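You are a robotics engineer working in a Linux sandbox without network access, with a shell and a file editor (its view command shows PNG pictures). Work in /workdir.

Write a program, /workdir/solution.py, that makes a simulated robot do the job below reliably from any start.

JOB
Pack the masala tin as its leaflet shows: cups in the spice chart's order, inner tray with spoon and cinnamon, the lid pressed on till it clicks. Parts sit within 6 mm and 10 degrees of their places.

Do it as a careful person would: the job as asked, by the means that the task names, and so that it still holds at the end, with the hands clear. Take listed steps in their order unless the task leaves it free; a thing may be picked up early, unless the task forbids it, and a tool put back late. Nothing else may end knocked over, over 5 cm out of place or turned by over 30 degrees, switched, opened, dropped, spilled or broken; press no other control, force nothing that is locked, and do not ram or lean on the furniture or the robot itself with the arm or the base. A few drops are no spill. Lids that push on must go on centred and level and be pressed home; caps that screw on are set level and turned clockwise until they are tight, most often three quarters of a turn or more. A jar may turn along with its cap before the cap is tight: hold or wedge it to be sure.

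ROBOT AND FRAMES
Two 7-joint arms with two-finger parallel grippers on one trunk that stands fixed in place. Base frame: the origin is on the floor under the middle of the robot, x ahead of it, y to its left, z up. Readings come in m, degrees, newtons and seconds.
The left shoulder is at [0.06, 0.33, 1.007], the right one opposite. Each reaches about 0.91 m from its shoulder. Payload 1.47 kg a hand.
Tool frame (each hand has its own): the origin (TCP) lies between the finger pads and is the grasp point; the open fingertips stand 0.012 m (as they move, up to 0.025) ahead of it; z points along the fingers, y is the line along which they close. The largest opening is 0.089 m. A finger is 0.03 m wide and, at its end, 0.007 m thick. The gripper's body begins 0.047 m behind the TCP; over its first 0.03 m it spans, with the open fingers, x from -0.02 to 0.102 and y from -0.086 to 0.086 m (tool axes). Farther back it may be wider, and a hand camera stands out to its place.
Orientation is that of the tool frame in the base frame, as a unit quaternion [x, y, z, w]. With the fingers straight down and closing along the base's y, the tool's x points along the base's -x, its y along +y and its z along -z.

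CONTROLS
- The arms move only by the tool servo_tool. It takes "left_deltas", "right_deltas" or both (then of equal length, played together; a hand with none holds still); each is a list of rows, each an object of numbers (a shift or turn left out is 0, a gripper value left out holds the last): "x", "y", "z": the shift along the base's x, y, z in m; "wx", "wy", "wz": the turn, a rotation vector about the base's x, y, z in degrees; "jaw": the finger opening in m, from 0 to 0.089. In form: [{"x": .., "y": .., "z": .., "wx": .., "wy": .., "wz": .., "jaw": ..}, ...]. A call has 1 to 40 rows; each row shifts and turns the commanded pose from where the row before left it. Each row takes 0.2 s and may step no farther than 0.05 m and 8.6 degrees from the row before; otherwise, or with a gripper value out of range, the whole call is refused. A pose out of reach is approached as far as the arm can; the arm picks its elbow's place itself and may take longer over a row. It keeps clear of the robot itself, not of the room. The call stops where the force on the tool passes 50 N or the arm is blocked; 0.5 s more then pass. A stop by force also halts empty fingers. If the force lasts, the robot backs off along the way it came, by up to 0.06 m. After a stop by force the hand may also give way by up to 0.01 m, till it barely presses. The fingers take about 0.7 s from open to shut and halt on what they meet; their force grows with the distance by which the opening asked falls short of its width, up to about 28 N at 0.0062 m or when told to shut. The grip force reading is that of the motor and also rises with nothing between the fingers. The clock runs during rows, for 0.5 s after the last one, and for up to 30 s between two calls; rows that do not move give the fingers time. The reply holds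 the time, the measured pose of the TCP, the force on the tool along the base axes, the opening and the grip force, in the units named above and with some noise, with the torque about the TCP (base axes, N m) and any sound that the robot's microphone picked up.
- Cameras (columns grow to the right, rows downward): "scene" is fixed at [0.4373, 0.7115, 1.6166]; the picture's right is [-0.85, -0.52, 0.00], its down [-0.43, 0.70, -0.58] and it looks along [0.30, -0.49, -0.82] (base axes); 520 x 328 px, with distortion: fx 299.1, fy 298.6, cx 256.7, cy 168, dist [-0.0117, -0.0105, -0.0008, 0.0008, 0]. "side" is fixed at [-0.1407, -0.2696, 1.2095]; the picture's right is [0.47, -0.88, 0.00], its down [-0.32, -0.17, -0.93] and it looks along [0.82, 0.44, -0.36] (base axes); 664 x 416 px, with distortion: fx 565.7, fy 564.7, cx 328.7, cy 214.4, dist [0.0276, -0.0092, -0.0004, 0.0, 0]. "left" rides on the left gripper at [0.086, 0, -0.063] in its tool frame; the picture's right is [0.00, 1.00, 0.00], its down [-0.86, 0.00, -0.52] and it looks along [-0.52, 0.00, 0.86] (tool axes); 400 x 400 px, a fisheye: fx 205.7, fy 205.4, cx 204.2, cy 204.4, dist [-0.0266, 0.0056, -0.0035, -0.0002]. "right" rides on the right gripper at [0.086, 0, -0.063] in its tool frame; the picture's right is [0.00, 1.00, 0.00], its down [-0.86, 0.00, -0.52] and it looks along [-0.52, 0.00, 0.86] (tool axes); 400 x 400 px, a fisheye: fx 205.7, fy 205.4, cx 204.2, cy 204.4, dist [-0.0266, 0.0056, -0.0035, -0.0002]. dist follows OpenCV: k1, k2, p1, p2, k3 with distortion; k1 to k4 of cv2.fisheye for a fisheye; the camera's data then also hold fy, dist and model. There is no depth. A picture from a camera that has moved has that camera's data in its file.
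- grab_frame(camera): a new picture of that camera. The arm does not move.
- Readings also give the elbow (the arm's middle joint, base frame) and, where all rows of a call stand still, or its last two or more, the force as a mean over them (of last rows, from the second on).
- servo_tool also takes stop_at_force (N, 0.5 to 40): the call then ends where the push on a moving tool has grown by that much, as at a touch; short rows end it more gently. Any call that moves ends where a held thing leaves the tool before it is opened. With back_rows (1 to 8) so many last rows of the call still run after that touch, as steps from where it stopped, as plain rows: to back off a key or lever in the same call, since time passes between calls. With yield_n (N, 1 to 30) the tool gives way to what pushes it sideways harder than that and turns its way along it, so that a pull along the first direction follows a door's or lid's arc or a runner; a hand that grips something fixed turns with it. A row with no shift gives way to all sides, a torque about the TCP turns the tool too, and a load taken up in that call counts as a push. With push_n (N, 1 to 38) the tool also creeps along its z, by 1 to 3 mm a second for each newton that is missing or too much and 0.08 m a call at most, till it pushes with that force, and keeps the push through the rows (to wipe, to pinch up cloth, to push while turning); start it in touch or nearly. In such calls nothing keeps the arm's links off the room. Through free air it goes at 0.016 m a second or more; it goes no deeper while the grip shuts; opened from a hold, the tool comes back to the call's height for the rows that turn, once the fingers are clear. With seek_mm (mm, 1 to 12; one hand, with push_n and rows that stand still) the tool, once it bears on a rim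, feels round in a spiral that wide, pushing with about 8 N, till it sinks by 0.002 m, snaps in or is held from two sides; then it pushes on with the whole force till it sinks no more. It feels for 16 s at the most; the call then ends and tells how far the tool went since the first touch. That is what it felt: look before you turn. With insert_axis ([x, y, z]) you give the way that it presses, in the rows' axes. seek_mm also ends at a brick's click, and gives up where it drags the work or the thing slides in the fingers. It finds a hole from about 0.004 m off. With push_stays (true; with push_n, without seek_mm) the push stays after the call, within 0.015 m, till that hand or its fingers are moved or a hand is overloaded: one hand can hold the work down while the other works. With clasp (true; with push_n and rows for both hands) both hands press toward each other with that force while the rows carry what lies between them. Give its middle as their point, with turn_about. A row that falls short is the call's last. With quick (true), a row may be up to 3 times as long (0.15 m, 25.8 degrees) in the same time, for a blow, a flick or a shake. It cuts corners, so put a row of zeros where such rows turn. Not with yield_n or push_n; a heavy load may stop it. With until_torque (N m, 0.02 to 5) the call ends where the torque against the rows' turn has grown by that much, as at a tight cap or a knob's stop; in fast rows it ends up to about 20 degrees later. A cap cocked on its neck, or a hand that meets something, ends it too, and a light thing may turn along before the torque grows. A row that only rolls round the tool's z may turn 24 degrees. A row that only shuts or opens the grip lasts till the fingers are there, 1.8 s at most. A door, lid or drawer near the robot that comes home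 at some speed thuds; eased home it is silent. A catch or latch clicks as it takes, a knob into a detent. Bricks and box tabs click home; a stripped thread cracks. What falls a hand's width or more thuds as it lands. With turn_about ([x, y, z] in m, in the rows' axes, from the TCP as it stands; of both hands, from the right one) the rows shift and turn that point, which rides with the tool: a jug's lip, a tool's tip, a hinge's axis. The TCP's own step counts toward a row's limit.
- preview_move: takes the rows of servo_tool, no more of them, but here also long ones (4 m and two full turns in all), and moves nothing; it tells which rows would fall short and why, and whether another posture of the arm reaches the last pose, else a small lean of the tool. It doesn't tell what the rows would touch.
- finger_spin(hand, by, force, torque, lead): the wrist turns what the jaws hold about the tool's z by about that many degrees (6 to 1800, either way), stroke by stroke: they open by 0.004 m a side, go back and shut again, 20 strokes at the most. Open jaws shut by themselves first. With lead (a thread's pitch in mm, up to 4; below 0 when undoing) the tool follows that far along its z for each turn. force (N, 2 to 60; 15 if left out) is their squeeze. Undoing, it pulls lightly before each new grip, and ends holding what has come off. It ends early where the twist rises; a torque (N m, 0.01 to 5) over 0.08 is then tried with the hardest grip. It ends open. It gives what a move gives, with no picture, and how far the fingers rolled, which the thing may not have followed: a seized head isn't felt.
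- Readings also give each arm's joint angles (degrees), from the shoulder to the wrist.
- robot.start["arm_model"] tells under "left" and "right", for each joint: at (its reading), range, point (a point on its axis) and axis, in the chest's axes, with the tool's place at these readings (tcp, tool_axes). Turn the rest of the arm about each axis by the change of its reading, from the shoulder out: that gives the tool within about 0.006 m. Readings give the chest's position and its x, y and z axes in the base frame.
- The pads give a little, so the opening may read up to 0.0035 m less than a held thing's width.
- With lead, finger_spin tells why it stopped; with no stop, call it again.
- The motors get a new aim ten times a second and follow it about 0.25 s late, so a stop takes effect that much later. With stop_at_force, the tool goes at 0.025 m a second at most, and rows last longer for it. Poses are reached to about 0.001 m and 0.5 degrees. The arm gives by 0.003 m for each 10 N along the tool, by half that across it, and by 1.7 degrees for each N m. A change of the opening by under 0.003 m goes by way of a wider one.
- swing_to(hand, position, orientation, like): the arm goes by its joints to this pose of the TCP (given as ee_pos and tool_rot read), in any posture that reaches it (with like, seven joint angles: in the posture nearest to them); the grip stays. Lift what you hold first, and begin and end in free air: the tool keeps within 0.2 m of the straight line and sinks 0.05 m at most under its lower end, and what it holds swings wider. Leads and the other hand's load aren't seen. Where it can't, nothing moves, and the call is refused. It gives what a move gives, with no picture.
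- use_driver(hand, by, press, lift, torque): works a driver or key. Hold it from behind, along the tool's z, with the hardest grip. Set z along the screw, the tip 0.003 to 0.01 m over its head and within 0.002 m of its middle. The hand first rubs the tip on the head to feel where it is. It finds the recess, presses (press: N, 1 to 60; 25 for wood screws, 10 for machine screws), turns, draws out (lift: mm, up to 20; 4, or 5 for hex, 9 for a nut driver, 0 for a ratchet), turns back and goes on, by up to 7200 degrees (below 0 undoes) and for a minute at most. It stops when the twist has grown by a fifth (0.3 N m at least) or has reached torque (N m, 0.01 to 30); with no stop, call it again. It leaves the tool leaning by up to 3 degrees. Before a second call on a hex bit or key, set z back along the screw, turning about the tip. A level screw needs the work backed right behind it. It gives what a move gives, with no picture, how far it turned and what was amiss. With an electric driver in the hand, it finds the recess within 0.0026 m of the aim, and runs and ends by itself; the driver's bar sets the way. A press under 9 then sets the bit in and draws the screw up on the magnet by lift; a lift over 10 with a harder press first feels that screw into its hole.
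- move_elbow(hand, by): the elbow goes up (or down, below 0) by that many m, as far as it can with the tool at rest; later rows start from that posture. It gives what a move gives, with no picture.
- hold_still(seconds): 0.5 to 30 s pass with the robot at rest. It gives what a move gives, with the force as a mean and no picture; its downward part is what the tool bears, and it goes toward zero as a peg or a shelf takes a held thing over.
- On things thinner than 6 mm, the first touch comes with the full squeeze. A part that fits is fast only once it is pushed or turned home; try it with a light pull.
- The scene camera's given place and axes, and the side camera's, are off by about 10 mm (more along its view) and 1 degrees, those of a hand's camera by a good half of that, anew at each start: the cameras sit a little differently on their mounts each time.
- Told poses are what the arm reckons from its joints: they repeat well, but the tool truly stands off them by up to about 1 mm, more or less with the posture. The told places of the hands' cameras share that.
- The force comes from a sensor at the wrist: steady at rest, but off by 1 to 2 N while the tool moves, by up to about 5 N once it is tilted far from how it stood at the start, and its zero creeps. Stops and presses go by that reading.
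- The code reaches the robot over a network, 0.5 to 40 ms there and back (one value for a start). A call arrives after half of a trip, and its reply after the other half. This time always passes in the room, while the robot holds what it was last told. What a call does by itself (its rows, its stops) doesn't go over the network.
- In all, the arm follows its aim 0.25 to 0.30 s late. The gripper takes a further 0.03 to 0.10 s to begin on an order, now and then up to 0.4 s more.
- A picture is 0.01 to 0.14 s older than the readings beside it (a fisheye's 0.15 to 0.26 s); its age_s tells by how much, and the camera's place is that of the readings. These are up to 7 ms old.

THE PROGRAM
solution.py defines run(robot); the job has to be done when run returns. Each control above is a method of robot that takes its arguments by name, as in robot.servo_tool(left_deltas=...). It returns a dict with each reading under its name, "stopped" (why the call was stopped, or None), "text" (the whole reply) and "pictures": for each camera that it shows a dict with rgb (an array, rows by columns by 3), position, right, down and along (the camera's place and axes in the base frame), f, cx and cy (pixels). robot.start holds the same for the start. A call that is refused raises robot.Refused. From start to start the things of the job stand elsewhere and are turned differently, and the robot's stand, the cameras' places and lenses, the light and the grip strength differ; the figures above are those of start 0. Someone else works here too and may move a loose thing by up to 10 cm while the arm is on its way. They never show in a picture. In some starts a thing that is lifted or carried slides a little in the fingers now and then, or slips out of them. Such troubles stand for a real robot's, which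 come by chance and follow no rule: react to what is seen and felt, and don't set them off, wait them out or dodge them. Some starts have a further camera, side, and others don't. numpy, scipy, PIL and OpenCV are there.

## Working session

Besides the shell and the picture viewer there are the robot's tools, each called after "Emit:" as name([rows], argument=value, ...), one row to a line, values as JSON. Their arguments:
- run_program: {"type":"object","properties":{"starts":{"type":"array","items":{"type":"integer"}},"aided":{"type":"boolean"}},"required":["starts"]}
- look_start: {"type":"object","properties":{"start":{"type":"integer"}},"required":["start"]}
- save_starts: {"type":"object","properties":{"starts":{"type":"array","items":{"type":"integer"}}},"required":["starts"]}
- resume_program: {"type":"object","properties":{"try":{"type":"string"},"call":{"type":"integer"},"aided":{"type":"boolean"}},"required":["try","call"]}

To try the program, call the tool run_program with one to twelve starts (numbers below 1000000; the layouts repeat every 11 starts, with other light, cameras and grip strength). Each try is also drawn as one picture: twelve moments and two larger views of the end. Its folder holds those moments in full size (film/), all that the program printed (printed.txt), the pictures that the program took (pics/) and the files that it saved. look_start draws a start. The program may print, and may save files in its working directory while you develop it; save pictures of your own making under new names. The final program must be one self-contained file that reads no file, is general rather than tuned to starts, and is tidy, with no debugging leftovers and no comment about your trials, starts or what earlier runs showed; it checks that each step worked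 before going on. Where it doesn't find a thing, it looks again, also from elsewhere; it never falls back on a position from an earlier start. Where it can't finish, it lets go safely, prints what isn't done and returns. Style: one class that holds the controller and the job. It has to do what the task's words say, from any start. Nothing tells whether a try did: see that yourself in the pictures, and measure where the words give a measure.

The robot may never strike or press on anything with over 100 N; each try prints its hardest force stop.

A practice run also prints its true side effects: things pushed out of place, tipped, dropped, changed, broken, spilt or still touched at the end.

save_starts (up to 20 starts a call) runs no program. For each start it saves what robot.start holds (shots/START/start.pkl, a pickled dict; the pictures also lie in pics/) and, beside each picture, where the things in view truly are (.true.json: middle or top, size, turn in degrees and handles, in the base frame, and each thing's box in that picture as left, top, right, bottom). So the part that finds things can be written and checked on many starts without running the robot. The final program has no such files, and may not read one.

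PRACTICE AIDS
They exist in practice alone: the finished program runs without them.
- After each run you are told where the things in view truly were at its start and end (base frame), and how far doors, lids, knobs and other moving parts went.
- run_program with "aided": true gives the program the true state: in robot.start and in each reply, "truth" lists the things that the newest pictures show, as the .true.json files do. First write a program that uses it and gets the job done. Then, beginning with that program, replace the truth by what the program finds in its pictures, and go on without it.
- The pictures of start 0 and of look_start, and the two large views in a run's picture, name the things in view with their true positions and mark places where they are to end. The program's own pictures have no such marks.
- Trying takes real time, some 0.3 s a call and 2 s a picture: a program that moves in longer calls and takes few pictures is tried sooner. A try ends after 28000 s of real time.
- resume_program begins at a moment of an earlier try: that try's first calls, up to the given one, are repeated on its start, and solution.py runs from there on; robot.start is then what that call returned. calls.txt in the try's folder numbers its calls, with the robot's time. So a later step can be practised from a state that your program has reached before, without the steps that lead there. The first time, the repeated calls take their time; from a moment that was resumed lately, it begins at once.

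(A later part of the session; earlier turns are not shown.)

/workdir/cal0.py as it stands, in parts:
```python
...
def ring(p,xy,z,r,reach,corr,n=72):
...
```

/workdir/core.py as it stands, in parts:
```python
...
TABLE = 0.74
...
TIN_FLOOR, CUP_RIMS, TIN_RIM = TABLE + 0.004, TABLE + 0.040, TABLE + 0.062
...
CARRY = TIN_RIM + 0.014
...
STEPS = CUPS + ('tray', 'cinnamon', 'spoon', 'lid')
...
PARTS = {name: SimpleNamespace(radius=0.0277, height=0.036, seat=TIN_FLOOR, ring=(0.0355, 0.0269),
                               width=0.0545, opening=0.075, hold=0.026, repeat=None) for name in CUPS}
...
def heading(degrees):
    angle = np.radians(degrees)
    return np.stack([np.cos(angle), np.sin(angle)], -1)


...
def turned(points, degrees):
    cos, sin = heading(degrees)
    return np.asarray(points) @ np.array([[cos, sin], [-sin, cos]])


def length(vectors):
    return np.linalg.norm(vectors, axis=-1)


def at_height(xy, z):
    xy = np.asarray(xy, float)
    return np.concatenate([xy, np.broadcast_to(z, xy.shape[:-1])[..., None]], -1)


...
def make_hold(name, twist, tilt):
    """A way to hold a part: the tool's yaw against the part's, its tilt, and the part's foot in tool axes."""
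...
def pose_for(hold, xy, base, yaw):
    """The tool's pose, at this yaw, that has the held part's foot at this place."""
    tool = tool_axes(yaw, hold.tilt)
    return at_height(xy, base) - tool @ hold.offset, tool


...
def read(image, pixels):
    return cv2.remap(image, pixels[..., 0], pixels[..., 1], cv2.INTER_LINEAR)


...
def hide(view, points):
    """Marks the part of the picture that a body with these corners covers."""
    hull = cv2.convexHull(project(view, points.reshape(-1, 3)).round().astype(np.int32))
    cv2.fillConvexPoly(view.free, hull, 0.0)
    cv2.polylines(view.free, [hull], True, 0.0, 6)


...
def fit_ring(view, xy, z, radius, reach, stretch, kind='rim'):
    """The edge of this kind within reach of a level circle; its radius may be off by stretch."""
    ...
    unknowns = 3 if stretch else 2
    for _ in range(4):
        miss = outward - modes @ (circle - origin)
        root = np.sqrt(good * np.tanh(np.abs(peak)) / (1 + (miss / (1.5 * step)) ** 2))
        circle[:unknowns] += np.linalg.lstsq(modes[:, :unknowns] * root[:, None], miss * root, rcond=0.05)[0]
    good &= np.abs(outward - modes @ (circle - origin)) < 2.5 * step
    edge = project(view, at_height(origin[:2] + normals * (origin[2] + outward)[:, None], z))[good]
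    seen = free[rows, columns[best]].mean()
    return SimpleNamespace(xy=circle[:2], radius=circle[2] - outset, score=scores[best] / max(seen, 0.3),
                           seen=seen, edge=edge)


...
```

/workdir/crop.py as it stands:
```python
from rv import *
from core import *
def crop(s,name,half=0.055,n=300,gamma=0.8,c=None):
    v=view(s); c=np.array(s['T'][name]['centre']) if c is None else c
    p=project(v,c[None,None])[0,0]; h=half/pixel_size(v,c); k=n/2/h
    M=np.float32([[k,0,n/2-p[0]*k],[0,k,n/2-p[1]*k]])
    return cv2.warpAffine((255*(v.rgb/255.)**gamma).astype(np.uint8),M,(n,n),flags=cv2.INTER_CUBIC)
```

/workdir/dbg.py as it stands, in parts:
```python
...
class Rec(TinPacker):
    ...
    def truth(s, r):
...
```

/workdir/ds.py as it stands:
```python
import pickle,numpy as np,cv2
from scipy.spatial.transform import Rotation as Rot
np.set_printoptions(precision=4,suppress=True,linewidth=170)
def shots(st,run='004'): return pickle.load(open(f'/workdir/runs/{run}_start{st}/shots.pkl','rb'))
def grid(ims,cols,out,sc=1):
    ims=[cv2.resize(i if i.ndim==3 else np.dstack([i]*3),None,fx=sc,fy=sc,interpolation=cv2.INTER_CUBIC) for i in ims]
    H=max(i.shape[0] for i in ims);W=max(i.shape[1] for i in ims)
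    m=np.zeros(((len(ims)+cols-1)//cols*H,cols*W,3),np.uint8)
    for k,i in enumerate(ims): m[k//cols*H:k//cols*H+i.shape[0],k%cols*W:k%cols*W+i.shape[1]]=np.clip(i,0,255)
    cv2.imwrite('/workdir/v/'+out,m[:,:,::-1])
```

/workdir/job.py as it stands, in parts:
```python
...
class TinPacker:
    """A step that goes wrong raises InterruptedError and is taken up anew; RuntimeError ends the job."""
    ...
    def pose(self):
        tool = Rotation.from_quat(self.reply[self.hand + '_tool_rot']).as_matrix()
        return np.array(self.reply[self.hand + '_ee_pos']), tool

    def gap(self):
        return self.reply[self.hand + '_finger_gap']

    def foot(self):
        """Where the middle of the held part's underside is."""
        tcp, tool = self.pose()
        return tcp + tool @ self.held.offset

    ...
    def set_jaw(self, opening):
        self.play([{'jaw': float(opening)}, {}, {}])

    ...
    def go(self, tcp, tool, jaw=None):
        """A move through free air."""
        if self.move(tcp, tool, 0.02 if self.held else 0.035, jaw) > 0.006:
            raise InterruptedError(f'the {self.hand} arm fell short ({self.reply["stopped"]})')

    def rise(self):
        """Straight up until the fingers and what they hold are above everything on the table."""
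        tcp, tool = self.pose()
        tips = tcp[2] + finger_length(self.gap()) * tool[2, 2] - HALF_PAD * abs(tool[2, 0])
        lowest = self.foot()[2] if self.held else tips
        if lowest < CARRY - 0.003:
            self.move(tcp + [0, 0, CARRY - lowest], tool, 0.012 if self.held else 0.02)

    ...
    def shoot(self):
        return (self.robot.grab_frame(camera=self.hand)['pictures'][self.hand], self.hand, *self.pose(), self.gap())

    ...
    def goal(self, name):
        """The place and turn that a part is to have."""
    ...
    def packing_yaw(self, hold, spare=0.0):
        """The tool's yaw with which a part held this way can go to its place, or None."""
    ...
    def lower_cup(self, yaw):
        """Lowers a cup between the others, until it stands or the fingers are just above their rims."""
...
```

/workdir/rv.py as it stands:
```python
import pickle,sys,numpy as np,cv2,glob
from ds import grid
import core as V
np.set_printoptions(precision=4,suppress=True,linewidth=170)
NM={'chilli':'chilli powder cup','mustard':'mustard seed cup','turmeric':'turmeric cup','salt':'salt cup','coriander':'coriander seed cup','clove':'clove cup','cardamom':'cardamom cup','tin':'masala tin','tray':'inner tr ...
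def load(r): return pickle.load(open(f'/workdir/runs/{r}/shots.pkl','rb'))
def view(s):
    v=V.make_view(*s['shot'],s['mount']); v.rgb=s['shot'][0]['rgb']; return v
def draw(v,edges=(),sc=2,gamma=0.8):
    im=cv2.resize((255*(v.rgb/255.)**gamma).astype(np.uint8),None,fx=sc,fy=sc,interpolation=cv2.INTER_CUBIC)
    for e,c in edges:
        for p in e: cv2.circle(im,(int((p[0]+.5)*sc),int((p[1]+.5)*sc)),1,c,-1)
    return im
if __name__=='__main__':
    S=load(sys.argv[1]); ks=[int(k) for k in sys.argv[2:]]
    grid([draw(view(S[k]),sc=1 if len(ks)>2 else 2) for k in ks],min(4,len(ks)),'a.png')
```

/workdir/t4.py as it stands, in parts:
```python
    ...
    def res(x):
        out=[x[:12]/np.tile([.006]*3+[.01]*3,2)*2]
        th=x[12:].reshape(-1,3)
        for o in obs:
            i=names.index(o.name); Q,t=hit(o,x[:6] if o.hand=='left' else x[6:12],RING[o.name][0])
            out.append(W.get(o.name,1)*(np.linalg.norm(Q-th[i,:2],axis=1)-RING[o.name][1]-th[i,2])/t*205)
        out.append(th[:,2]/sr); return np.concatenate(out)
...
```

```bash
cd /workdir && head -24 runs/014_start10/log.txt | cut -c1-200; echo; sed -n 1,40p runs/014_start9/log.txt | cut -c1-200; grep -h "CHECK mustard" runs/0{09,10,11,12,13,14}*/log.txt | cut -c1-160; ls runs/014_start0
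```

```text
[22 t36] SURVEY {'left': [-4.6, -5.7, -1.8, -0.3, 0.2, 0.4], 'right': [-1.0, 5.8, 4.3, 0.5, -0.3, 0.2]} missing [] []
[22 t36] SEARCH tin
[25 t57] PICK chilli left yaw -28 tilt 0 room 33  [0.565, 0.064]
[27 t59]   ~moved tin [0.735, 0.16, 0.771] -> [0.802, 0.152, 0.771] yaw -104.0 -103.0 tilt 0
[34 t72]   hold chilli #11 applied [ 0.   0.  -0.2] true [ 1.  -1.4 -0.2] 0 gap 0.0545
[36 t74]   hold chilli #12 applied [-0.1  0.  -0.2] true [ 0.5 -1.1 -0.3] 0 gap 0.0545
[36 t74] !! the place of the chilli is out of reach
[36 t74] PUTDOWN
[38 t76]   stop row 22 (left hand): F was asked; the commanded pose now lies /22  [0.6414, 0.1792, 0.788] [-0.1, 0.0, 0.3] gap 0.0545 foot 0.7401
[42 t86] PICK chilli left yaw -15 tilt 10 room 42  [0.641, 0.179]
[51 t99]   hold chilli #15 applied [-0.2  0.  -0.2] true [ 0.1 -0.7 -0.6] 0 gap 0.0545
[59 t115] CHECK chilli #16  s0.96 [ 0.1 -1.4] yaw 0 aimed [0. 0.] true [-1.3 -0.8] 0.762 0 -37.0 tinerr [-0.6  0.6]
[59 t115] PICK mustard left yaw -3 tilt 0 room 22  [0.57, 0.301]
[65 t124]   stop row 9 (left hand): the held thing left the tool; the command /9  [0.5704, 0.2998, 0.863] [0.0, 0.1, -0.2] gap 0.0 foot 0.8155
[66 t128] !! the mustard slipped out of the fingers
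[66 t128] SEARCH mustard
[68 t130] PICK mustard left yaw -3 tilt 0 room 23  [0.57, 0.3]
[74 t140] PUTDOWN
[76 t142]   stop row 21 (left hand): F was asked; the commanded pose now lies /22  [0.6205, 0.3, 0.7877] [0.4, -0.1, 0.3] gap 0.0556 foot 0.7402
[78 t150] PICK mustard left yaw -3 tilt 0 room 27  [0.621, 0.3]
[80 t151]   ~moved mustard [0.571, 0.3, 0.758] -> [0.62, 0.299, 0.758] yaw -58.0 -58.0 tilt 0
[84 t160] PUTDOWN
[86 t161]   stop row 22 (left hand): F was asked; the commanded pose now lies /22  [0.6205, 0.3002, 0.7872] [0.4, -0.2, 0.3] gap 0.0556 foot 0.7397
[88 t169] PICK mustard left yaw -3 tilt 0 room 27  [0.621, 0.3]

[23 t37] SURVEY {'left': [-0.3, -0.8, -5.2, 0.2, -0.2, -0.6], 'right': [5.5, 5.1, -0.9, 0.3, 0.2, 0.4]} missing [] []
[23 t37] SEARCH tin
[26 t57] PICK chilli left yaw -34 tilt 0 room 40  [0.572, -0.012]
[34 t72]   hold chilli #11 applied [-0.4 -0.  -0.2] true [ 0.7 -0.3  0.7] 1 gap 0.0541
[42 t87] CHECK chilli #12  s0.98 [ 0.2 -1.8] yaw 0 aimed [0. 0.] true [-1.3 -0.8] 0.762 0 -9.0 tinerr [-0.9 -0.8]
[42 t87] PICK mustard left yaw -5 tilt 8 room 38  [0.578, 0.281]
[50 t100]   hold mustard #14 applied [-0.2 -0.   0.2] true [0.5 0.2 0.5] 0 gap 0.0557
[58 t116] CHECK mustard #15  s0.99 [-0.6  0.1] yaw 0 aimed [0. 0.] true [-0.8  0.2] 0.762 0 59.0 tinerr [-1.3 -1. ]
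[58 t116] PICK turmeric left yaw 10 tilt 12 room 36  [0.587, 0.423]
[66 t131]   hold turmeric #17 applied [-0.2 -0.  -0.5] true [ 0.2  0.2 -0.1] 0 gap 0.0557
[74 t144] CHECK turmeric #18  s0.99 [-1.6 -1. ] yaw 0 aimed [0. 0.] true [-0.5 -1. ] 0.762 0 -28.0 tinerr [-1.4 -1. ]
[74 t144] PICK salt left yaw -41 tilt 2 room 38  [0.592, -0.128]
[83 t161]   hold salt #20 applied [0. 0. 0.] true [-0.4  0.7 -0. ] 1 gap 0.0557
[91 t174] CHECK salt #21  s0.65 [-3.4 -1.8] yaw 0 aimed [-1.  -1.3] true [-2. -2.] 0.762 0 20.0 tinerr [-0.7 -1.3]
[91 t174] PICK coriander left yaw 17 tilt 12 room 30  [0.684, 0.519]
[100 t191]   hold coriander #23 applied [0.1 0.  0.1] true [ 0.5  0.6 -0.3] 0 gap 0.0557
[109 t207] CHECK coriander #24  s0.94 [-1.5 -2.2] yaw 0 aimed [-0.5 -1. ] true [-0.8 -3.2] 0.762 0 -58.0 tinerr [-1.1 -1. ]
[109 t207] SLIDE salt
[111 t209]   stop row 16 (left hand): F was asked; the commanded pose now lies /18  [0.7277, 0.1488, 0.8027] [-0.3, 0.2, 0.2] gap 0.0221 
[114 t215] CHECK salt #25  s0.62 [-4.8 -2. ] yaw 0 aimed [3. 3.] true [-3. -3.] 0.762 0 19.0 tinerr [-1.3 -1.2]
[114 t215] SLIDE salt
[116 t217]   stop row 16 (left hand): F was asked; the commanded pose now lies /17  [0.7263, 0.1485, 0.8042] [0.3, 0.6, 1.3] gap 0.0223 
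[119 t224] CHECK salt #26  s0.65 [-4.3 -2.7] yaw 0 aimed [3. 3.] true [-3. -3.] 0.762 0 18.0 tinerr [-1.4 -1. ]
[119 t224] SLIDE salt
[121 t226]   stop row 17 (left hand): F was asked; the commanded pose now lies /18  [0.7266, 0.1484, 0.8022] [0.2, 0.5, 0.3] gap 0.0216 
[125 t234] CHECK salt #27 lost s0.65 [-4.3 -2.7] yaw 0 aimed [3. 3.] true [-5. -3.] 0.762 0 18.0 tinerr [-1.5 -1.2]
[125 t234] SEARCH salt
[129 t239] PICK clove right yaw 9 tilt 0 room 40  [0.621, -0.241]
[138 t256] PUTDOWN
[140 t260]   stop row 22 (right hand): F was asked; the commanded pose now lie /22  [0.6199, -0.0004, 0.7882] [0.4, 0.1, 0.9] gap 0.0545 foot 0.7407
[142 t268] PICK clove left yaw -31 tilt 0 room 17  [0.62, -0.0]
[145 t274]   ~moved clove [0.621, -0.241, 0.758] -> [0.62, 0.0, 0.758] yaw -94.0 -73.0 tilt 0
[151 t286]   hold clove #32 applied [-0.3  0.  -0.1] true [ 0.1 -0.2 -0.2] 0 gap 0.0545
[159 t302] CHECK clove #33  s0.98 [ 0.6 -0.7] yaw 0 aimed [-0.8 -1.5] true [-0.3 -1.2] 0.762 0 114.0 tinerr [-1.3 -1. ]
[159 t302] PICK cardamom left yaw 23 tilt 0 room 78  [0.578, 0.547]
[167 t319]   hold cardamom #35 applied [ 0.  -0.  -0.3] true [ 1.1  0.3 -0.8] 1 gap 0.0531
[175 t331] CHECK cardamom #36  s0.94 [-0.5  0.3] yaw 0 aimed [-2.2  0. ] true [-1.5  0. ] 0.762 0 -52.0 tinerr [-1.2 -0.9]
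[175 t331] PICK tray left yaw 0 tilt 0 room 56  [0.732, 0.358]
[185 t349]   hold tray #38 applied [-0.2 -0.  -0.4] true [ 0.9  0.8 -1. ] 0 gap 0.0177
[187 t351]   stop row 21 (left hand): F was asked; the commanded pose now lies /22  [0.7302, 0.1509, 0.8115] [0.1, 0.8, 0.9] gap 0.0177 foot 0.7805
[59 t136] CHECK mustard #16  s0.94 [-0.4 -0.8] yaw 0 true [ 0.  -0.2] 0.762 0 76.0 tinerr [-1.7  0.9]
[58 t133] CHECK mustard #17  s0.99 [ 0.1 -0.8] yaw 0 true [ 0.  -0.2] 0.762 0 61.0 tinerr [-0.7  1. ]
[57 t133] CHECK mustard #16  s0.99 [-2.7  1.3] yaw 0 true [-4.   0.8] 0.762 0 54.0 tinerr [-0.8 -0.1]
[58 t132] CHECK mustard #16  s0.98 [-2.2 -0.3] yaw 0 true [-2.   0.8] 0.762 0 39.0 tinerr [-0.5  0.1]
[58 t136] CHECK mustard #16  s0.97 [-0.5 -0.8] yaw 0 true [0.  0.8] 0.762 0 77.0 tinerr [-0.9 -0.1]
[60 t133] CHECK mustard #16  s0.98 [ 1.3 -1.9] yaw 0 true [ 1.  -1.2] 0.762 0 80.0 tinerr [-1.2 -0.4]
[57 t118] CHECK mustard #15  s0.98 [-4.3  2.5] yaw 0 aimed [0. 0.] true [-4.8  3.2] 0.762 0 78.0 tinerr [-1.4  0.8]
[62 t127] CHECK mustard #16  s0.98 [-3.9  1.9] yaw 0 aimed [ 3. -3.] true [-3.8  2.2] 0.762 0 77.0 tinerr [-1.7  0.7]
[68 t137] CHECK mustard #17  s0.98 [-4.3  1.6] yaw 0 aimed [ 3. -3.] true [-4.8  2.2] 0.762 0 77.0 tinerr [-1.7  0.8]
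[73 t147] CHECK mustard #18  s0.99 [-4.2  1.3] yaw 0 aimed [ 3. -3.] true [-3.8  2.2] 0.762 0 77.0 tinerr [-1.8  0.8]
[62 t123] CHECK mustard #15  s0.97 [-0.9  0.7] yaw 0 aimed [0. 0.] true [-1.8  0.2] 0.762 0 60.0 tinerr [-1.1 -0.5]
[57 t116] CHECK mustard #15  s0.99 [-2.7 -0.2] yaw 0 aimed [0. 0.] true [-2.8  0.2] 0.762 0 81.0 tinerr [-1.7 -0.7]
[58 t117] CHECK mustard #15  s0.99 [1.2 1.3] yaw 0 aimed [1. 0.] true [1.2 1.2] 0.762 0 95.0 tinerr [-0.7  0.1]
[58 t116] CHECK mustard #15  s0.99 [-0.6  0.1] yaw 0 aimed [0. 0.] true [-0.8  0.2] 0.762 0 59.0 tinerr [-1.3 -1. ]
calls.txt
film
film.png
log.txt
pics
printed.txt
shots.pkl
solution.pygrep: runs/010*/log.txt: No such file or directory
```

```bash
cd /workdir && python3 rv.py 014_start5 33 35 36 43
```

```text
(no output)
```

View /workdir/v/a.png

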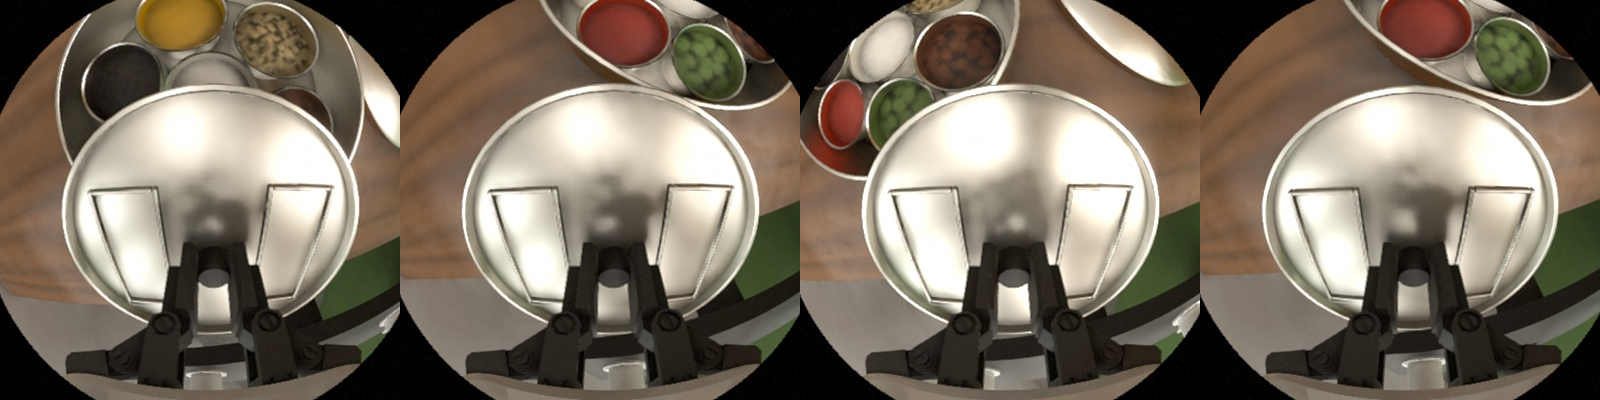

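```bash
cd /workdir && cat > e6.py <<'E'
from rv import *
from core import *
import glob,os
for r in sorted(glob.glob('runs/014*')):
    S=load(os.path.basename(r))
    for k,s in enumerate(S):
        if s['held'] and s['held'][0] in('tray','lid') and 'inspect' in s['where']:
            v=view(s); n,foot,tilt=s['held']; part=PARTS[n]
            outline = foot[:2] + (part.radius + 0.002) * heading(np.arange(0, 360, 15))
            hide(v, np.array([at_height(outline, foot[2] + z) for z in (0.0, part.ring[0])]))
            c=np.array(s['T']['tin']['centre'][:2])+[-0.0013,0]
            h,rad=PARTS['tin'].ring
            f=fit_ring(v,c,TABLE+h,rad,0.006,0.0)
            g=fit_ring(v,c,TABLE+h,rad,0.006,0.001)
            fake=[fit_ring(v,c+d*heading(a),TABLE+h,rad,0.006,0.0).score for d in(0.02,0.04,0.07) for a in range(0,360,45)]
            print(r[5:],k,n,tilt,'cam',(v.place-[*c,0]).round(3),'score %.2f seen %.2f'%(f.score,f.seen),((f.xy-c)*1e3).round(1),'| %.2f %.4f'%(g.score,g.radius),'fake max %.2f'%max(fake))
E
OMP_NUM_THREADS=1 python3 e6.py
```

```text
014_start0 36 tray 0 cam [-0.003  0.003  0.908] score 0.80 seen 0.26 [-1.6  0.5] | 0.76 0.0885 fake max 0.24
014_start0 37 tray 0 cam [-0.004  0.002  0.91 ] score 0.76 seen 0.24 [-2.3  0.3] | 0.79 0.0890 fake max 0.29
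014_start0 38 tray 0 cam [-0.074  0.073  0.909] score 0.96 seen 0.29 [0.4 0.5] | 0.96 0.0884 fake max 0.23
014_start0 50 lid 26 cam [-0.004  0.003  0.959] score 0.93 seen 0.33 [-0.   0.6] | 0.94 0.0885 fake max 0.37
014_start3 35 tray 4 cam [-0.01   0.001  0.915] score 0.83 seen 0.26 [ 0.1 -0.4] | 0.86 0.0885 fake max 0.30
014_start3 47 lid 4 cam [-0.009  0.001  0.929] score 0.95 seen 0.29 [ 0.1 -0.6] | 0.95 0.0884 fake max 0.39
014_start5 33 tray 2 cam [-0.003  0.004  0.903] score 0.70 seen 0.22 [-0.8 -0.4] | 0.75 0.0883 fake max 0.28
014_start5 34 tray 2 cam [-0.003  0.004  0.903] score 0.72 seen 0.23 [-1.4 -0.7] | 0.72 0.0883 fake max 0.23
014_start5 35 tray 2 cam [-0.073  0.074  0.902] score 0.74 seen 0.22 [ 0.2 -1. ] | 0.74 0.0888 fake max 0.24
014_start5 36 tray 2 cam [-0.073 -0.065  0.903] score 0.66 seen 0.20 [-0.5 -0.6] | 0.70 0.0891 fake max 0.33
014_start5 37 tray 2 cam [-0.003  0.005  0.902] score 0.72 seen 0.23 [-1.  -1.1] | 0.73 0.0885 fake max 0.26
014_start5 41 tray 0 cam [-0.002  0.004  0.899] score 0.63 seen 0.22 [-0.7 -0.7] | 0.66 0.0894 fake max 0.24
014_start5 42 tray 0 cam [-0.003  0.005  0.9  ] score 0.69 seen 0.22 [-1.1 -0.8] | 0.62 0.0883 fake max 0.29
014_start5 43 tray 0 cam [-0.074  0.074  0.9  ] score 0.81 seen 0.24 [ 0.2 -1. ] | 0.84 0.0896 fake max 0.22
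014_start5 54 lid 22 cam [-0.     0.004  0.946] score 0.97 seen 0.40 [ 0.5 -0.7] | 0.97 0.0878 fake max 0.45
014_start8 33 tray 4 cam [-0.006  0.008  0.918] score 0.97 seen 0.30 [-0.7  0.5] | 0.98 0.0878 fake max 0.28
014_start8 44 lid 22 cam [-0.004  0.01   0.955] score 0.97 seen 0.39 [2.  0.5] | 0.97 0.0875 fake max 0.62
014_start9 38 tray 0 cam [ 0.004 -0.002  0.914] score 0.98 seen 0.32 [-1.3 -1.2] | 0.98 0.0887 fake max 0.23
014_start9 52 lid 0 cam [ 0.004 -0.002  0.93 ] score 0.99 seen 0.34 [-0.8 -1.2] | 0.99 0.0881 fake max 0.43
```

```bash
cd /workdir && sed -n 48,60p runs/014_start0/calls.txt | cut -c1-260; sed -i 's|score=scores\[best\] / max(seen, 0.3)|score=scores[best] / max(seen, 0.2)|' core.py && python3 - <<'E'
from crop import *
from ds import grid
S=load('014_start0')
grid([crop(S[k],n,0.06,400) for k,n in ((14,'mustard'),(15,'mustard'),(12,'chilli'),(34,'salt'))],4,'a.png')
E
```

```text
48 101.8 s servo_tool
49 101.8 s grab_frame
50 105.1 s servo_tool
51 107.3 s servo_tool
52 108.7 s servo_tool
53 111.9 s servo_tool
54 113.2 s servo_tool
55 114.6 s servo_tool
56 117.8 s servo_tool
57 117.8 s grab_frame
58 119.9 s servo_tool
59 123.8 s servo_tool
60 125.2 s servo_tool
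```

View /workdir/v/a.png

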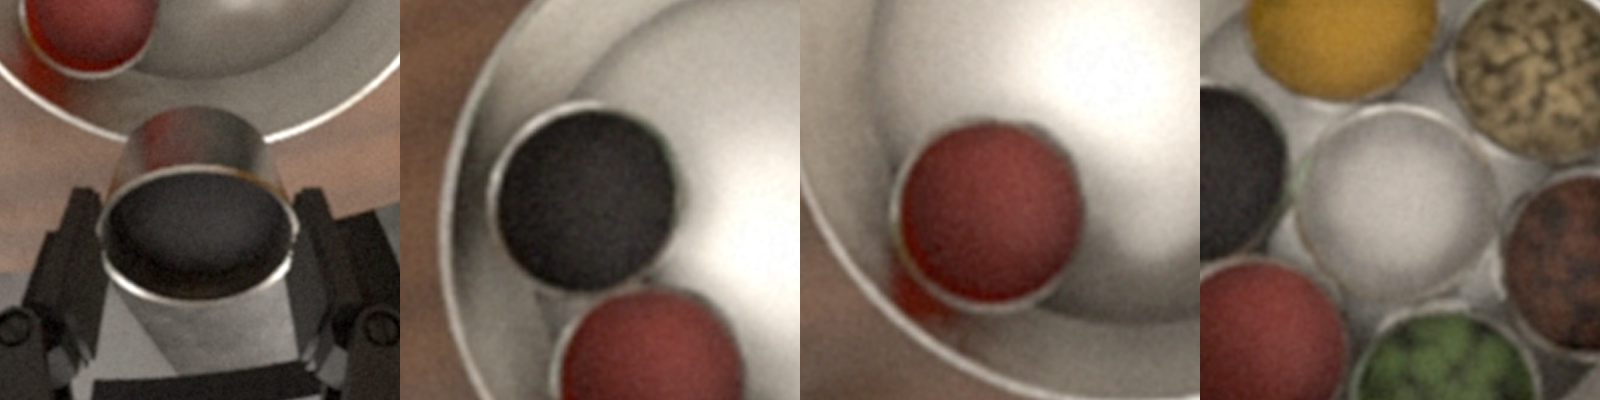

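```bash
cd /workdir && cat > xp.py <<'E'
def adopt(p, mounts):
    p.mounts = {h: np.array(m) / ([1e3] * 3 + [57.3] * 3) for h, m in mounts.items()}
    for cam in ('scene', 'side', 'left'):
        try: p.truth(p.real.grab_frame(camera=cam))
        except Exception: pass
    tin = np.array(p.T['tin']['centre'][:2])
    for n, t in p.T.items():
        xy = np.array(t['centre'][:2]); ins = n != 'tin' and length(xy - tin) < 0.08
        p.things[n] = SimpleNamespace(name=n, xy=xy, base=PARTS[n].seat if ins else TABLE, yaw=t['yaw'] + 90, upright=True, lost=False, rank=1, fit=SimpleNamespace(score=0))
def tell(p, what, *names):
    p.shoot(); tcp, tool = p.pose()
    print(what, (tcp * 1e3).round(1), 'gap', p.gap(), 'F', p.reply[p.hand + '_force'], 'foot', (p.foot() * 1e3).round(1) if p.held else '', [(n, p.T[n]['centre'], p.T[n]['tilt']) for n in names])
def XP(p):
    adopt(p, {'left': [-0.6, 2.9, 2.7, -0.1, -0.2, 0.0], 'right': [6.1, -1.6, -6.2, -0.1, -0.3, -0.5]})
    p.things['tin'].xy += [-0.0014, 0.0008]
    p.held = make_hold('mustard', 0, 0); p.things['mustard'].base = TABLE
    yaw = p.packing_yaw(p.held); print(yaw, p.goal('mustard'))
    mv = p.move
    def move(*a, **k):
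        r = mv(*a, **k); tell(p, 'move', 'mustard', 'chilli'); return r
    p.move = move
    p.lower_cup(yaw)
    p.held = None
    p.set_jaw(0.0615); tell(p, 'open', 'mustard', 'chilli')
    p.rise()
E
cat core.py job.py dbg.py xp.py > solution.py
```

```text
(no output)
```

Emit:
resume_program(try="014_start0", call=49, aided=true)

```text
start 0: the program ran to its end; ended at 115 s after 15 calls; force stops 0; side effects: none; picture: runs/015_start0/film.png
truly, at the start (base frame, m): masala tin middle [0.706, 0.155, 0.771], turned -97.0 degrees; salt cup middle [0.578, -0.148, 0.758], turned -80.0 degrees; turmeric cup middle [0.582, 0.409, 0.758], turned -75.0 degrees; mustard seed cup middle [0.595, 0.323, 0.758], turned -72.0 degrees; chilli powder cup middle [0.613, -0.006, 0.758], turned -87.0 degrees; cardamom cup middle [0.558, 0.54, 0.758], turned -63.0 degrees; clove cup middle [0.573, -0.233, 0.758], turned -73.0 degrees; coriander seed cup middle [0.735, 0.549, 0.758], turned -84.0 degrees; inner tray middle [0.758, 0.388, 0.749], turned -97.0 degrees; spice spoon middle [0.73, -0.221, 0.745], turned -116.0 degrees; cinnamon stick middle [0.598, -0.315, 0.746], turned -114.0 degrees; masala tin lid middle [0.772, -0.073, 0.759], turned -91.0 degrees
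truly, at the end (base frame, m): masala tin middle [0.706, 0.155, 0.771], turned -97.0 degrees; salt cup middle [0.578, -0.148, 0.758], turned -80.0 degrees; turmeric cup middle [0.582, 0.409, 0.758], turned -75.0 degrees; mustard seed cup middle [0.735, 0.205, 0.762], turned -14.0 degrees; chilli powder cup middle [0.676, 0.205, 0.762], turned -115.0 degrees; cardamom cup middle [0.558, 0.54, 0.758], turned -63.0 degrees; clove cup middle [0.573, -0.233, 0.758], turned -73.0 degrees; coriander seed cup middle [0.735, 0.549, 0.758], turned -84.0 degrees; inner tray middle [0.758, 0.388, 0.749], turned -97.0 degrees; spice spoon middle [0.73, -0.221, 0.745], turned -116.0 degrees; cinnamon stick middle [0.598, -0.315, 0.746], turned -114.0 degrees; masala tin lid middle [0.772, -0.073, 0.759], turned -91.0 degrees; masala leaflet middle [1.02, 0.336, 0.873], turned -101.0 degrees; spice chart middle [1.037, -0.11, 0.873], turned -118.0 degrees
60.00000000000001 (array([0.7, 0.2]), 0.0)
move [730.9 200.7 863.3] gap 0.0533 F [-0.2, 0.0, -0.6] foot [730.8 200.9 815.8] [('mustard', [0.731, 0.201, 0.834], 1), ('chilli', [0.676, 0.205, 0.762], 0)]
move [730.3 200.9 834.4] gap 0.0533 F [-0.1, -0.2, -0.6] foot [730.4 200.7 786.9] [('mustard', [0.731, 0.201, 0.806], 0), ('chilli', [0.676, 0.205, 0.762], 0)]
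move [733.4 205.6 833.1] gap 0.0533 F [-0.1, -0.2, -0.6] foot [733.2 205.8 785.6] [('mustard', [0.734, 0.206, 0.804], 1), ('chilli', [0.676, 0.205, 0.762], 0)]
move [733.5 205.8 803.4] gap 0.0533 F [-0.1, -0.3, -0.3] foot [733.4 206.  755.9] [('mustard', [0.734, 0.205, 0.775], 1), ('chilli', [0.676, 0.205, 0.762], 0)]
open [733.4 205.8 803.5] gap 0.0611 F [-0.1, 0.0, -0.1] foot  [('mustard', [0.735, 0.205, 0.762], 0), ('chilli', [0.676, 0.205, 0.762], 0)]
move [733.  205.7 836.4] gap 0.0611 F [0.1, -0.2, -0.1] foot  [('mustard', [0.735, 0.205, 0.762], 0), ('chilli', [0.676, 0.205, 0.762], 0)]
```

```bash
cd /workdir && python3 - <<'E'
s=open('xp.py').read(); s=s[:s.index('def XP')]; open('xp0.py','w').write(s)
E
cat > xp.py <<'E'
def XP(p):
    adopt(p, {'left': [-0.6, 2.9, 2.7, -0.1, -0.2, 0.0], 'right': [6.1, -1.6, -6.2, -0.1, -0.3, -0.5]})
    hold = p.held = make_hold('mustard', 0, 0); p.things['mustard'].base = TABLE
    xy = np.array([0.71, 0.135]); rng = np.random.default_rng(1); res = {}
    p.go(*pose_for(hold, xy, CARRY, 0))
    for k in range(72):
        op, drop = [(0.0615, 0.0125), (0.058, 0.0125), (0.0565, 0.0125), (0.0615, 0.008)][k % 4]
        yaw = rng.uniform(-25, 25)
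        try:
            p.move(*pose_for(hold, xy, TIN_FLOOR + drop, yaw), 0.01); g = p.gap(); f = p.foot()[:2]
            p.held = None; p.set_jaw(op); p.shoot(); c = np.array(p.T['mustard']['centre'][:2])
            res.setdefault((op, drop), []).append(np.r_[turned(c - f - [0.001, 0], -yaw) * 1e3, g * 1e3, p.T['mustard']['centre'][2] * 1e3])
            tcp, tool = pose_for(hold, c - [0.001, 0], TIN_FLOOR, yaw)
            p.set_jaw(0.068); p.move(tcp, tool, 0.01); p.set_jaw(0.0); p.held = hold
        except InterruptedError as e:
            print(k, e); p.shoot(); c = np.array(p.T['mustard']['centre'][:2])
            p.set_jaw(0.075); p.move(*pose_for(hold, c - [0.001, 0], TIN_FLOOR, yaw), 0.01); p.set_jaw(0.0); p.held = hold
    for key, v in res.items():
        v = np.array(v); print(key, 'rms %.2f' % np.sqrt(np.mean(length(v[:, :2]) ** 2)), 'x', v[:, 0], 'y', v[:, 1], 'gap', v[:, 2], 'zmax', v[:, 3].max())
    p.shots = []
E
cat core.py job.py dbg.py xp0.py xp.py > solution.py
```

```text
(no output)
```

Emit:
resume_program(try="014_start0", call=49, aided=true)

```text
start 0: the program ran to its end; ended at 633 s after 440 calls; force stops 0; side effects: masala mustard is still touched; picture: runs/016_start0/film.png
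truly, at the start (base frame, m): masala tin middle [0.706, 0.155, 0.771], turned -97.0 degrees; salt cup middle [0.578, -0.148, 0.758], turned -80.0 degrees; turmeric cup middle [0.582, 0.409, 0.758], turned -75.0 degrees; mustard seed cup middle [0.595, 0.323, 0.758], turned -72.0 degrees; chilli powder cup middle [0.613, -0.006, 0.758], turned -87.0 degrees; cardamom cup middle [0.558, 0.54, 0.758], turned -63.0 degrees; clove cup middle [0.573, -0.233, 0.758], turned -73.0 degrees; coriander seed cup middle [0.735, 0.549, 0.758], turned -84.0 degrees; inner tray middle [0.758, 0.388, 0.749], turned -97.0 degrees; spice spoon middle [0.73, -0.221, 0.745], turned -116.0 degrees; cinnamon stick middle [0.598, -0.315, 0.746], turned -114.0 degrees; masala tin lid middle [0.772, -0.073, 0.759], turned -91.0 degrees
truly, at the end (base frame, m): masala tin middle [0.706, 0.155, 0.771], turned -97.0 degrees; salt cup middle [0.578, -0.148, 0.758], turned -80.0 degrees; turmeric cup middle [0.582, 0.409, 0.758], turned -75.0 degrees; mustard seed cup middle [0.712, 0.133, 0.762], turned -74.0 degrees; chilli powder cup middle [0.676, 0.205, 0.762], turned -115.0 degrees; cardamom cup middle [0.558, 0.54, 0.758], turned -63.0 degrees; clove cup middle [0.573, -0.233, 0.758], turned -73.0 degrees; coriander seed cup middle [0.735, 0.549, 0.758], turned -84.0 degrees; inner tray middle [0.758, 0.388, 0.749], turned -97.0 degrees; spice spoon middle [0.73, -0.221, 0.745], turned -116.0 degrees; cinnamon stick middle [0.598, -0.315, 0.746], turned -114.0 degrees; masala tin lid middle [0.772, -0.073, 0.759], turned -91.0 degrees; masala leaflet middle [1.02, 0.336, 0.873], turned -101.0 degrees; spice chart middle [1.037, -0.11, 0.873], turned -118.0 degrees
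(0.0615, 0.0125) rms 2.18 x [ 0.9  2.7 -2.1  0.8  0.3  0.5  0.8  1.2 -0.9  0.4 -1.4 -0.2  0.2 -0.2 -0.5  0.7 -0.   0.5] y [ 5.4 -3.3 -1.8 -0.8 -1.  -1.2 -0.6 -0.3 -0.4 -0.7 -1.1 -1.1 -0.6 -0.9 -1.4 -0.8 -1.8 -3.1] gap [53.3 53.3 53.3 53.3 53.3 52.8 53.3 53.3 53.3 53.3 52.8 53.3 53.3 53.3 52.8 52.8 53.3 53.3] zmax 762.0
(0.058, 0.0125) rms 1.73 x [-0.2  1.1 -0.1 -0.8 -1.3  0.2  1.5 -1.2  0.1 -1.5  1.1  1.  -0.8 -0.4 -0.3 -0.1  0.8 -0.3] y [-1.2 -0.7 -1.2 -2.9  3.2 -1.1 -0.2 -0.3 -1.1 -1.5 -0.3 -0.7 -1.3 -1.2 -2.9 -1.1 -0.7 -0.5] gap [53.3 53.3 53.3 53.3 53.3 53.3 52.8 53.3 53.3 53.3 53.3 53.3 53.3 53.3 53.3 53.3 52.8 53.3] zmax 762.0
(0.0565, 0.0125) rms 1.44 x [ 0.8 -1.4 -0.9 -0.3  0.  -0.2 -0.1 -0.2  0.1  0.1 -0.3 -0.9 -0.   2.1 -1.2 -0.1 -0.5  0.6] y [-1.2 -1.4 -0.5 -1.2 -1.2 -1.1 -0.5 -0.9 -0.8 -1.  -0.6 -0.8 -0.7 -1.5 -1.9 -1.4 -1.7 -1.9] gap [53.3 53.3 53.3 53.3 52.8 52.8 53.3 53.3 53.3 53.3 53.3 53.3 53.3 53.3 53.3 53.3 53.3 53.3] zmax 762.0
(0.0615, 0.008) rms 1.41 x [-1.3  0.5  0.7 -1.3 -0.5 -0.3 -1.2 -0.6 -0.3 -0.3 -0.2  0.4  0.1 -1.  -0.4 -0.1 -1.9  0.7] y [-0.9 -1.3 -1.4 -0.  -1.6 -0.8 -1.4 -0.4 -0.6 -0.4 -0.6 -2.2 -1.1 -0.8 -0.9 -1.2  1.9 -0.8] gap [52.8 53.3 53.6 53.3 52.8 52.8 53.3 53.3 53.3 53.3 53.3 53.3 53.3 52.8 52.8 53.3 53.3 53.3] zmax 762.0
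```

```bash
cd /workdir && cat core.py job.py > full.py && cat > e7.py <<'E'
from full import *
p=TinPacker(SimpleNamespace(start={}))
def need(n,xy):
    p.things={'tin':SimpleNamespace(xy=np.array(xy),base=TABLE)}
    for t in range(0,47,2):
        if p.packing_yaw(make_hold(n,0,t),0.005) is not None: return t
    return 99
for y in (0.03,0.08,0.125,0.17,0.22,0.27):
    for x in (0.6,0.69,0.72,0.755,0.78,0.8,0.83,0.855):
        print(y,x,' '.join('%s:%2d'%(n[:3],need(n,(x,y))) for n in STEPS))
E
python3 e7.py; python3 - <<'E'
import json,glob
for k in range(11):
    f=glob.glob(f'/workdir/shots/{k}/pics/*scene.true.json')
    t=json.load(open(f[0])); t=t['things'] if isinstance(t,dict) else t
    print(k,[(x['name'],x['centre'][:2],x.get('yaw')) for x in t if x['name'] in('masala tin','masala leaflet','spice chart')])
E
```

```text
0.03 0.6 chi: 0 mus: 0 tur: 0 sal: 0 cor: 0 clo:99 car: 0 tra: 0 cin: 0 spo: 0 lid: 0
0.03 0.69 chi: 0 mus: 8 tur:12 sal: 2 cor:12 clo:99 car: 0 tra: 0 cin: 0 spo: 0 lid: 2
0.03 0.72 chi: 0 mus:99 tur:20 sal: 6 cor:20 clo:99 car: 0 tra: 6 cin: 6 spo: 6 lid: 6
0.03 0.755 chi: 4 mus:99 tur:28 sal:14 cor:28 clo:99 car: 2 tra:14 cin:14 spo:14 lid:14
0.03 0.78 chi:10 mus:99 tur:34 sal:18 cor:36 clo:99 car: 8 tra:20 cin:20 spo:18 lid:18
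0.03 0.8 chi:16 mus:99 tur:42 sal:24 cor:46 clo:99 car:12 tra:24 cin:24 spo:24 lid:24
0.03 0.83 chi:24 mus:99 tur:99 sal:30 cor:99 clo:99 car:18 tra:32 cin:32 spo:32 lid:30
0.03 0.855 chi:32 mus:99 tur:99 sal:38 cor:99 clo:99 car:24 tra:40 cin:42 spo:40 lid:36
0.08 0.6 chi: 0 mus: 0 tur: 0 sal: 0 cor: 0 clo:99 car: 0 tra: 0 cin: 0 spo: 0 lid: 0
0.08 0.69 chi: 0 mus: 0 tur: 8 sal: 0 cor: 8 clo: 0 car: 0 tra: 0 cin: 0 spo: 0 lid: 0
0.08 0.72 chi: 0 mus:14 tur:14 sal: 2 cor:14 clo: 4 car: 0 tra: 2 cin: 2 spo: 2 lid: 2
0.08 0.755 chi: 0 mus:99 tur:22 sal:10 cor:24 clo:99 car: 0 tra:10 cin:10 spo: 8 lid:10
0.08 0.78 chi: 8 mus:99 tur:28 sal:14 cor:30 clo:99 car: 4 tra:16 cin:16 spo:14 lid:14
0.08 0.8 chi:12 mus:99 tur:34 sal:20 cor:38 clo:99 car: 8 tra:20 cin:20 spo:18 lid:18
0.08 0.83 chi:20 mus:99 tur:99 sal:26 cor:99 clo:99 car:14 tra:26 cin:26 spo:26 lid:26
0.08 0.855 chi:30 mus:99 tur:99 sal:32 cor:99 clo:99 car:20 tra:34 cin:34 spo:32 lid:32
0.125 0.6 chi: 0 mus: 0 tur: 0 sal: 0 cor: 0 clo: 0 car: 0 tra: 0 cin: 0 spo: 0 lid: 0
0.125 0.69 chi: 0 mus: 0 tur: 6 sal: 0 cor: 4 clo: 0 car: 0 tra: 0 cin: 0 spo: 0 lid: 0
0.125 0.72 chi: 0 mus: 6 tur:12 sal: 0 cor:10 clo: 0 car: 0 tra: 0 cin: 0 spo: 0 lid: 0
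0.125 0.755 chi: 0 mus:26 tur:20 sal: 6 cor:20 clo:16 car: 0 tra: 6 cin: 6 spo: 6 lid: 6
0.125 0.78 chi: 4 mus:99 tur:24 sal:12 cor:26 clo:99 car: 0 tra:12 cin:12 spo:10 lid:12
0.125 0.8 chi:10 mus:99 tur:30 sal:16 cor:34 clo:99 car: 4 tra:16 cin:16 spo:14 lid:16
0.125 0.83 chi:18 mus:99 tur:40 sal:22 cor:99 clo:99 car:10 tra:24 cin:24 spo:22 lid:22
0.125 0.855 chi:28 mus:99 tur:99 sal:28 cor:99 clo:99 car:16 tra:30 cin:30 spo:28 lid:28
0.17 0.6 chi: 0 mus: 0 tur: 0 sal: 0 cor: 0 clo: 0 car: 0 tra: 0 cin: 0 spo: 0 lid: 0
0.17 0.69 chi: 0 mus: 0 tur: 2 sal: 0 cor: 0 clo: 0 car: 0 tra: 0 cin: 0 spo: 0 lid: 0
0.17 0.72 chi: 0 mus: 2 tur:10 sal: 0 cor: 8 clo: 0 car: 0 tra: 0 cin: 0 spo: 0 lid: 0
0.17 0.755 chi: 0 mus:18 tur:16 sal: 4 cor:16 clo: 2 car: 0 tra: 4 cin: 4 spo: 2 lid: 4
0.17 0.78 chi: 2 mus:34 tur:22 sal:10 cor:24 clo:20 car: 0 tra:10 cin:10 spo: 8 lid:10
0.17 0.8 chi: 8 mus:99 tur:28 sal:14 cor:30 clo:40 car: 2 tra:14 cin:14 spo:12 lid:14
0.17 0.83 chi:18 mus:99 tur:36 sal:20 cor:44 clo:99 car: 8 tra:20 cin:20 spo:20 lid:20
0.17 0.855 chi:26 mus:99 tur:99 sal:26 cor:99 clo:99 car:14 tra:26 cin:26 spo:26 lid:26
0.22 0.6 chi: 0 mus: 0 tur: 0 sal: 0 cor: 0 clo: 0 car: 0 tra: 0 cin: 0 spo: 0 lid: 0
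0.22 0.69 chi: 0 mus: 0 tur: 0 sal: 0 cor: 0 clo: 0 car: 0 tra: 0 cin: 0 spo: 0 lid: 0
0.22 0.72 chi: 0 mus: 0 tur: 8 sal: 0 cor: 4 clo: 0 car: 0 tra: 0 cin: 0 spo: 0 lid: 0
0.22 0.755 chi: 0 mus:14 tur:14 sal: 2 cor:14 clo: 0 car: 0 tra: 2 cin: 2 spo: 0 lid: 2
0.22 0.78 chi: 0 mus:26 tur:20 sal: 8 cor:22 clo: 8 car: 0 tra: 8 cin: 8 spo: 6 lid: 8
0.22 0.8 chi: 6 mus:36 tur:24 sal:12 cor:28 clo:20 car: 0 tra:12 cin:12 spo:10 lid:12
0.22 0.83 chi:16 mus:99 tur:34 sal:18 cor:42 clo:99 car: 6 tra:18 cin:18 spo:16 lid:18
0.22 0.855 chi:26 mus:99 tur:99 sal:24 cor:99 clo:99 car:12 tra:24 cin:24 spo:22 lid:24
0.27 0.6 chi: 0 mus: 0 tur: 0 sal: 0 cor: 0 clo: 0 car: 0 tra: 0 cin: 0 spo: 0 lid: 0
0.27 0.69 chi: 0 mus: 0 tur: 0 sal: 0 cor: 0 clo: 0 car: 0 tra: 0 cin: 0 spo: 0 lid: 0
0.27 0.72 chi: 0 mus: 0 tur: 6 sal: 0 cor: 2 clo: 0 car: 0 tra: 0 cin: 0 spo: 0 lid: 0
0.27 0.755 chi: 0 mus:12 tur:14 sal: 2 cor:12 clo: 0 car: 0 tra: 0 cin: 0 spo: 0 lid: 2
0.27 0.78 chi: 0 mus:22 tur:18 sal: 6 cor:20 clo: 2 car: 0 tra: 6 cin: 6 spo: 4 lid: 6
0.27 0.8 chi: 6 mus:30 tur:24 sal:10 cor:28 clo:12 car: 0 tra:10 cin:10 spo: 8 lid:10
0.27 0.83 chi:18 mus:99 tur:32 sal:18 cor:42 clo:28 car: 4 tra:16 cin:16 spo:16 lid:16
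0.27 0.855 chi:28 mus:99 tur:99 sal:22 cor:99 clo:99 car:10 tra:22 cin:22 spo:22 lid:22
0 [('masala tin', [0.706, 0.155], -97.0)]
1 [('masala tin', [0.702, 0.151], -83.0)]
2 [('masala tin', [0.754, 0.168], -89.0)]
3 [('masala tin', [0.747, 0.14], -101.0)]
4 [('masala tin', [0.688, 0.145], -77.0)]
5 [('masala tin', [0.728, 0.147], -81.0)]
6 [('masala tin', [0.69, 0.134], -73.0)]
7 [('masala tin', [0.748, 0.141], -82.0)]
8 [('masala tin', [0.697, 0.125], -96.0)]
9 [('masala tin', [0.732, 0.152], -80.0)]
10 [('masala tin', [0.735, 0.16], -104.0)]
```

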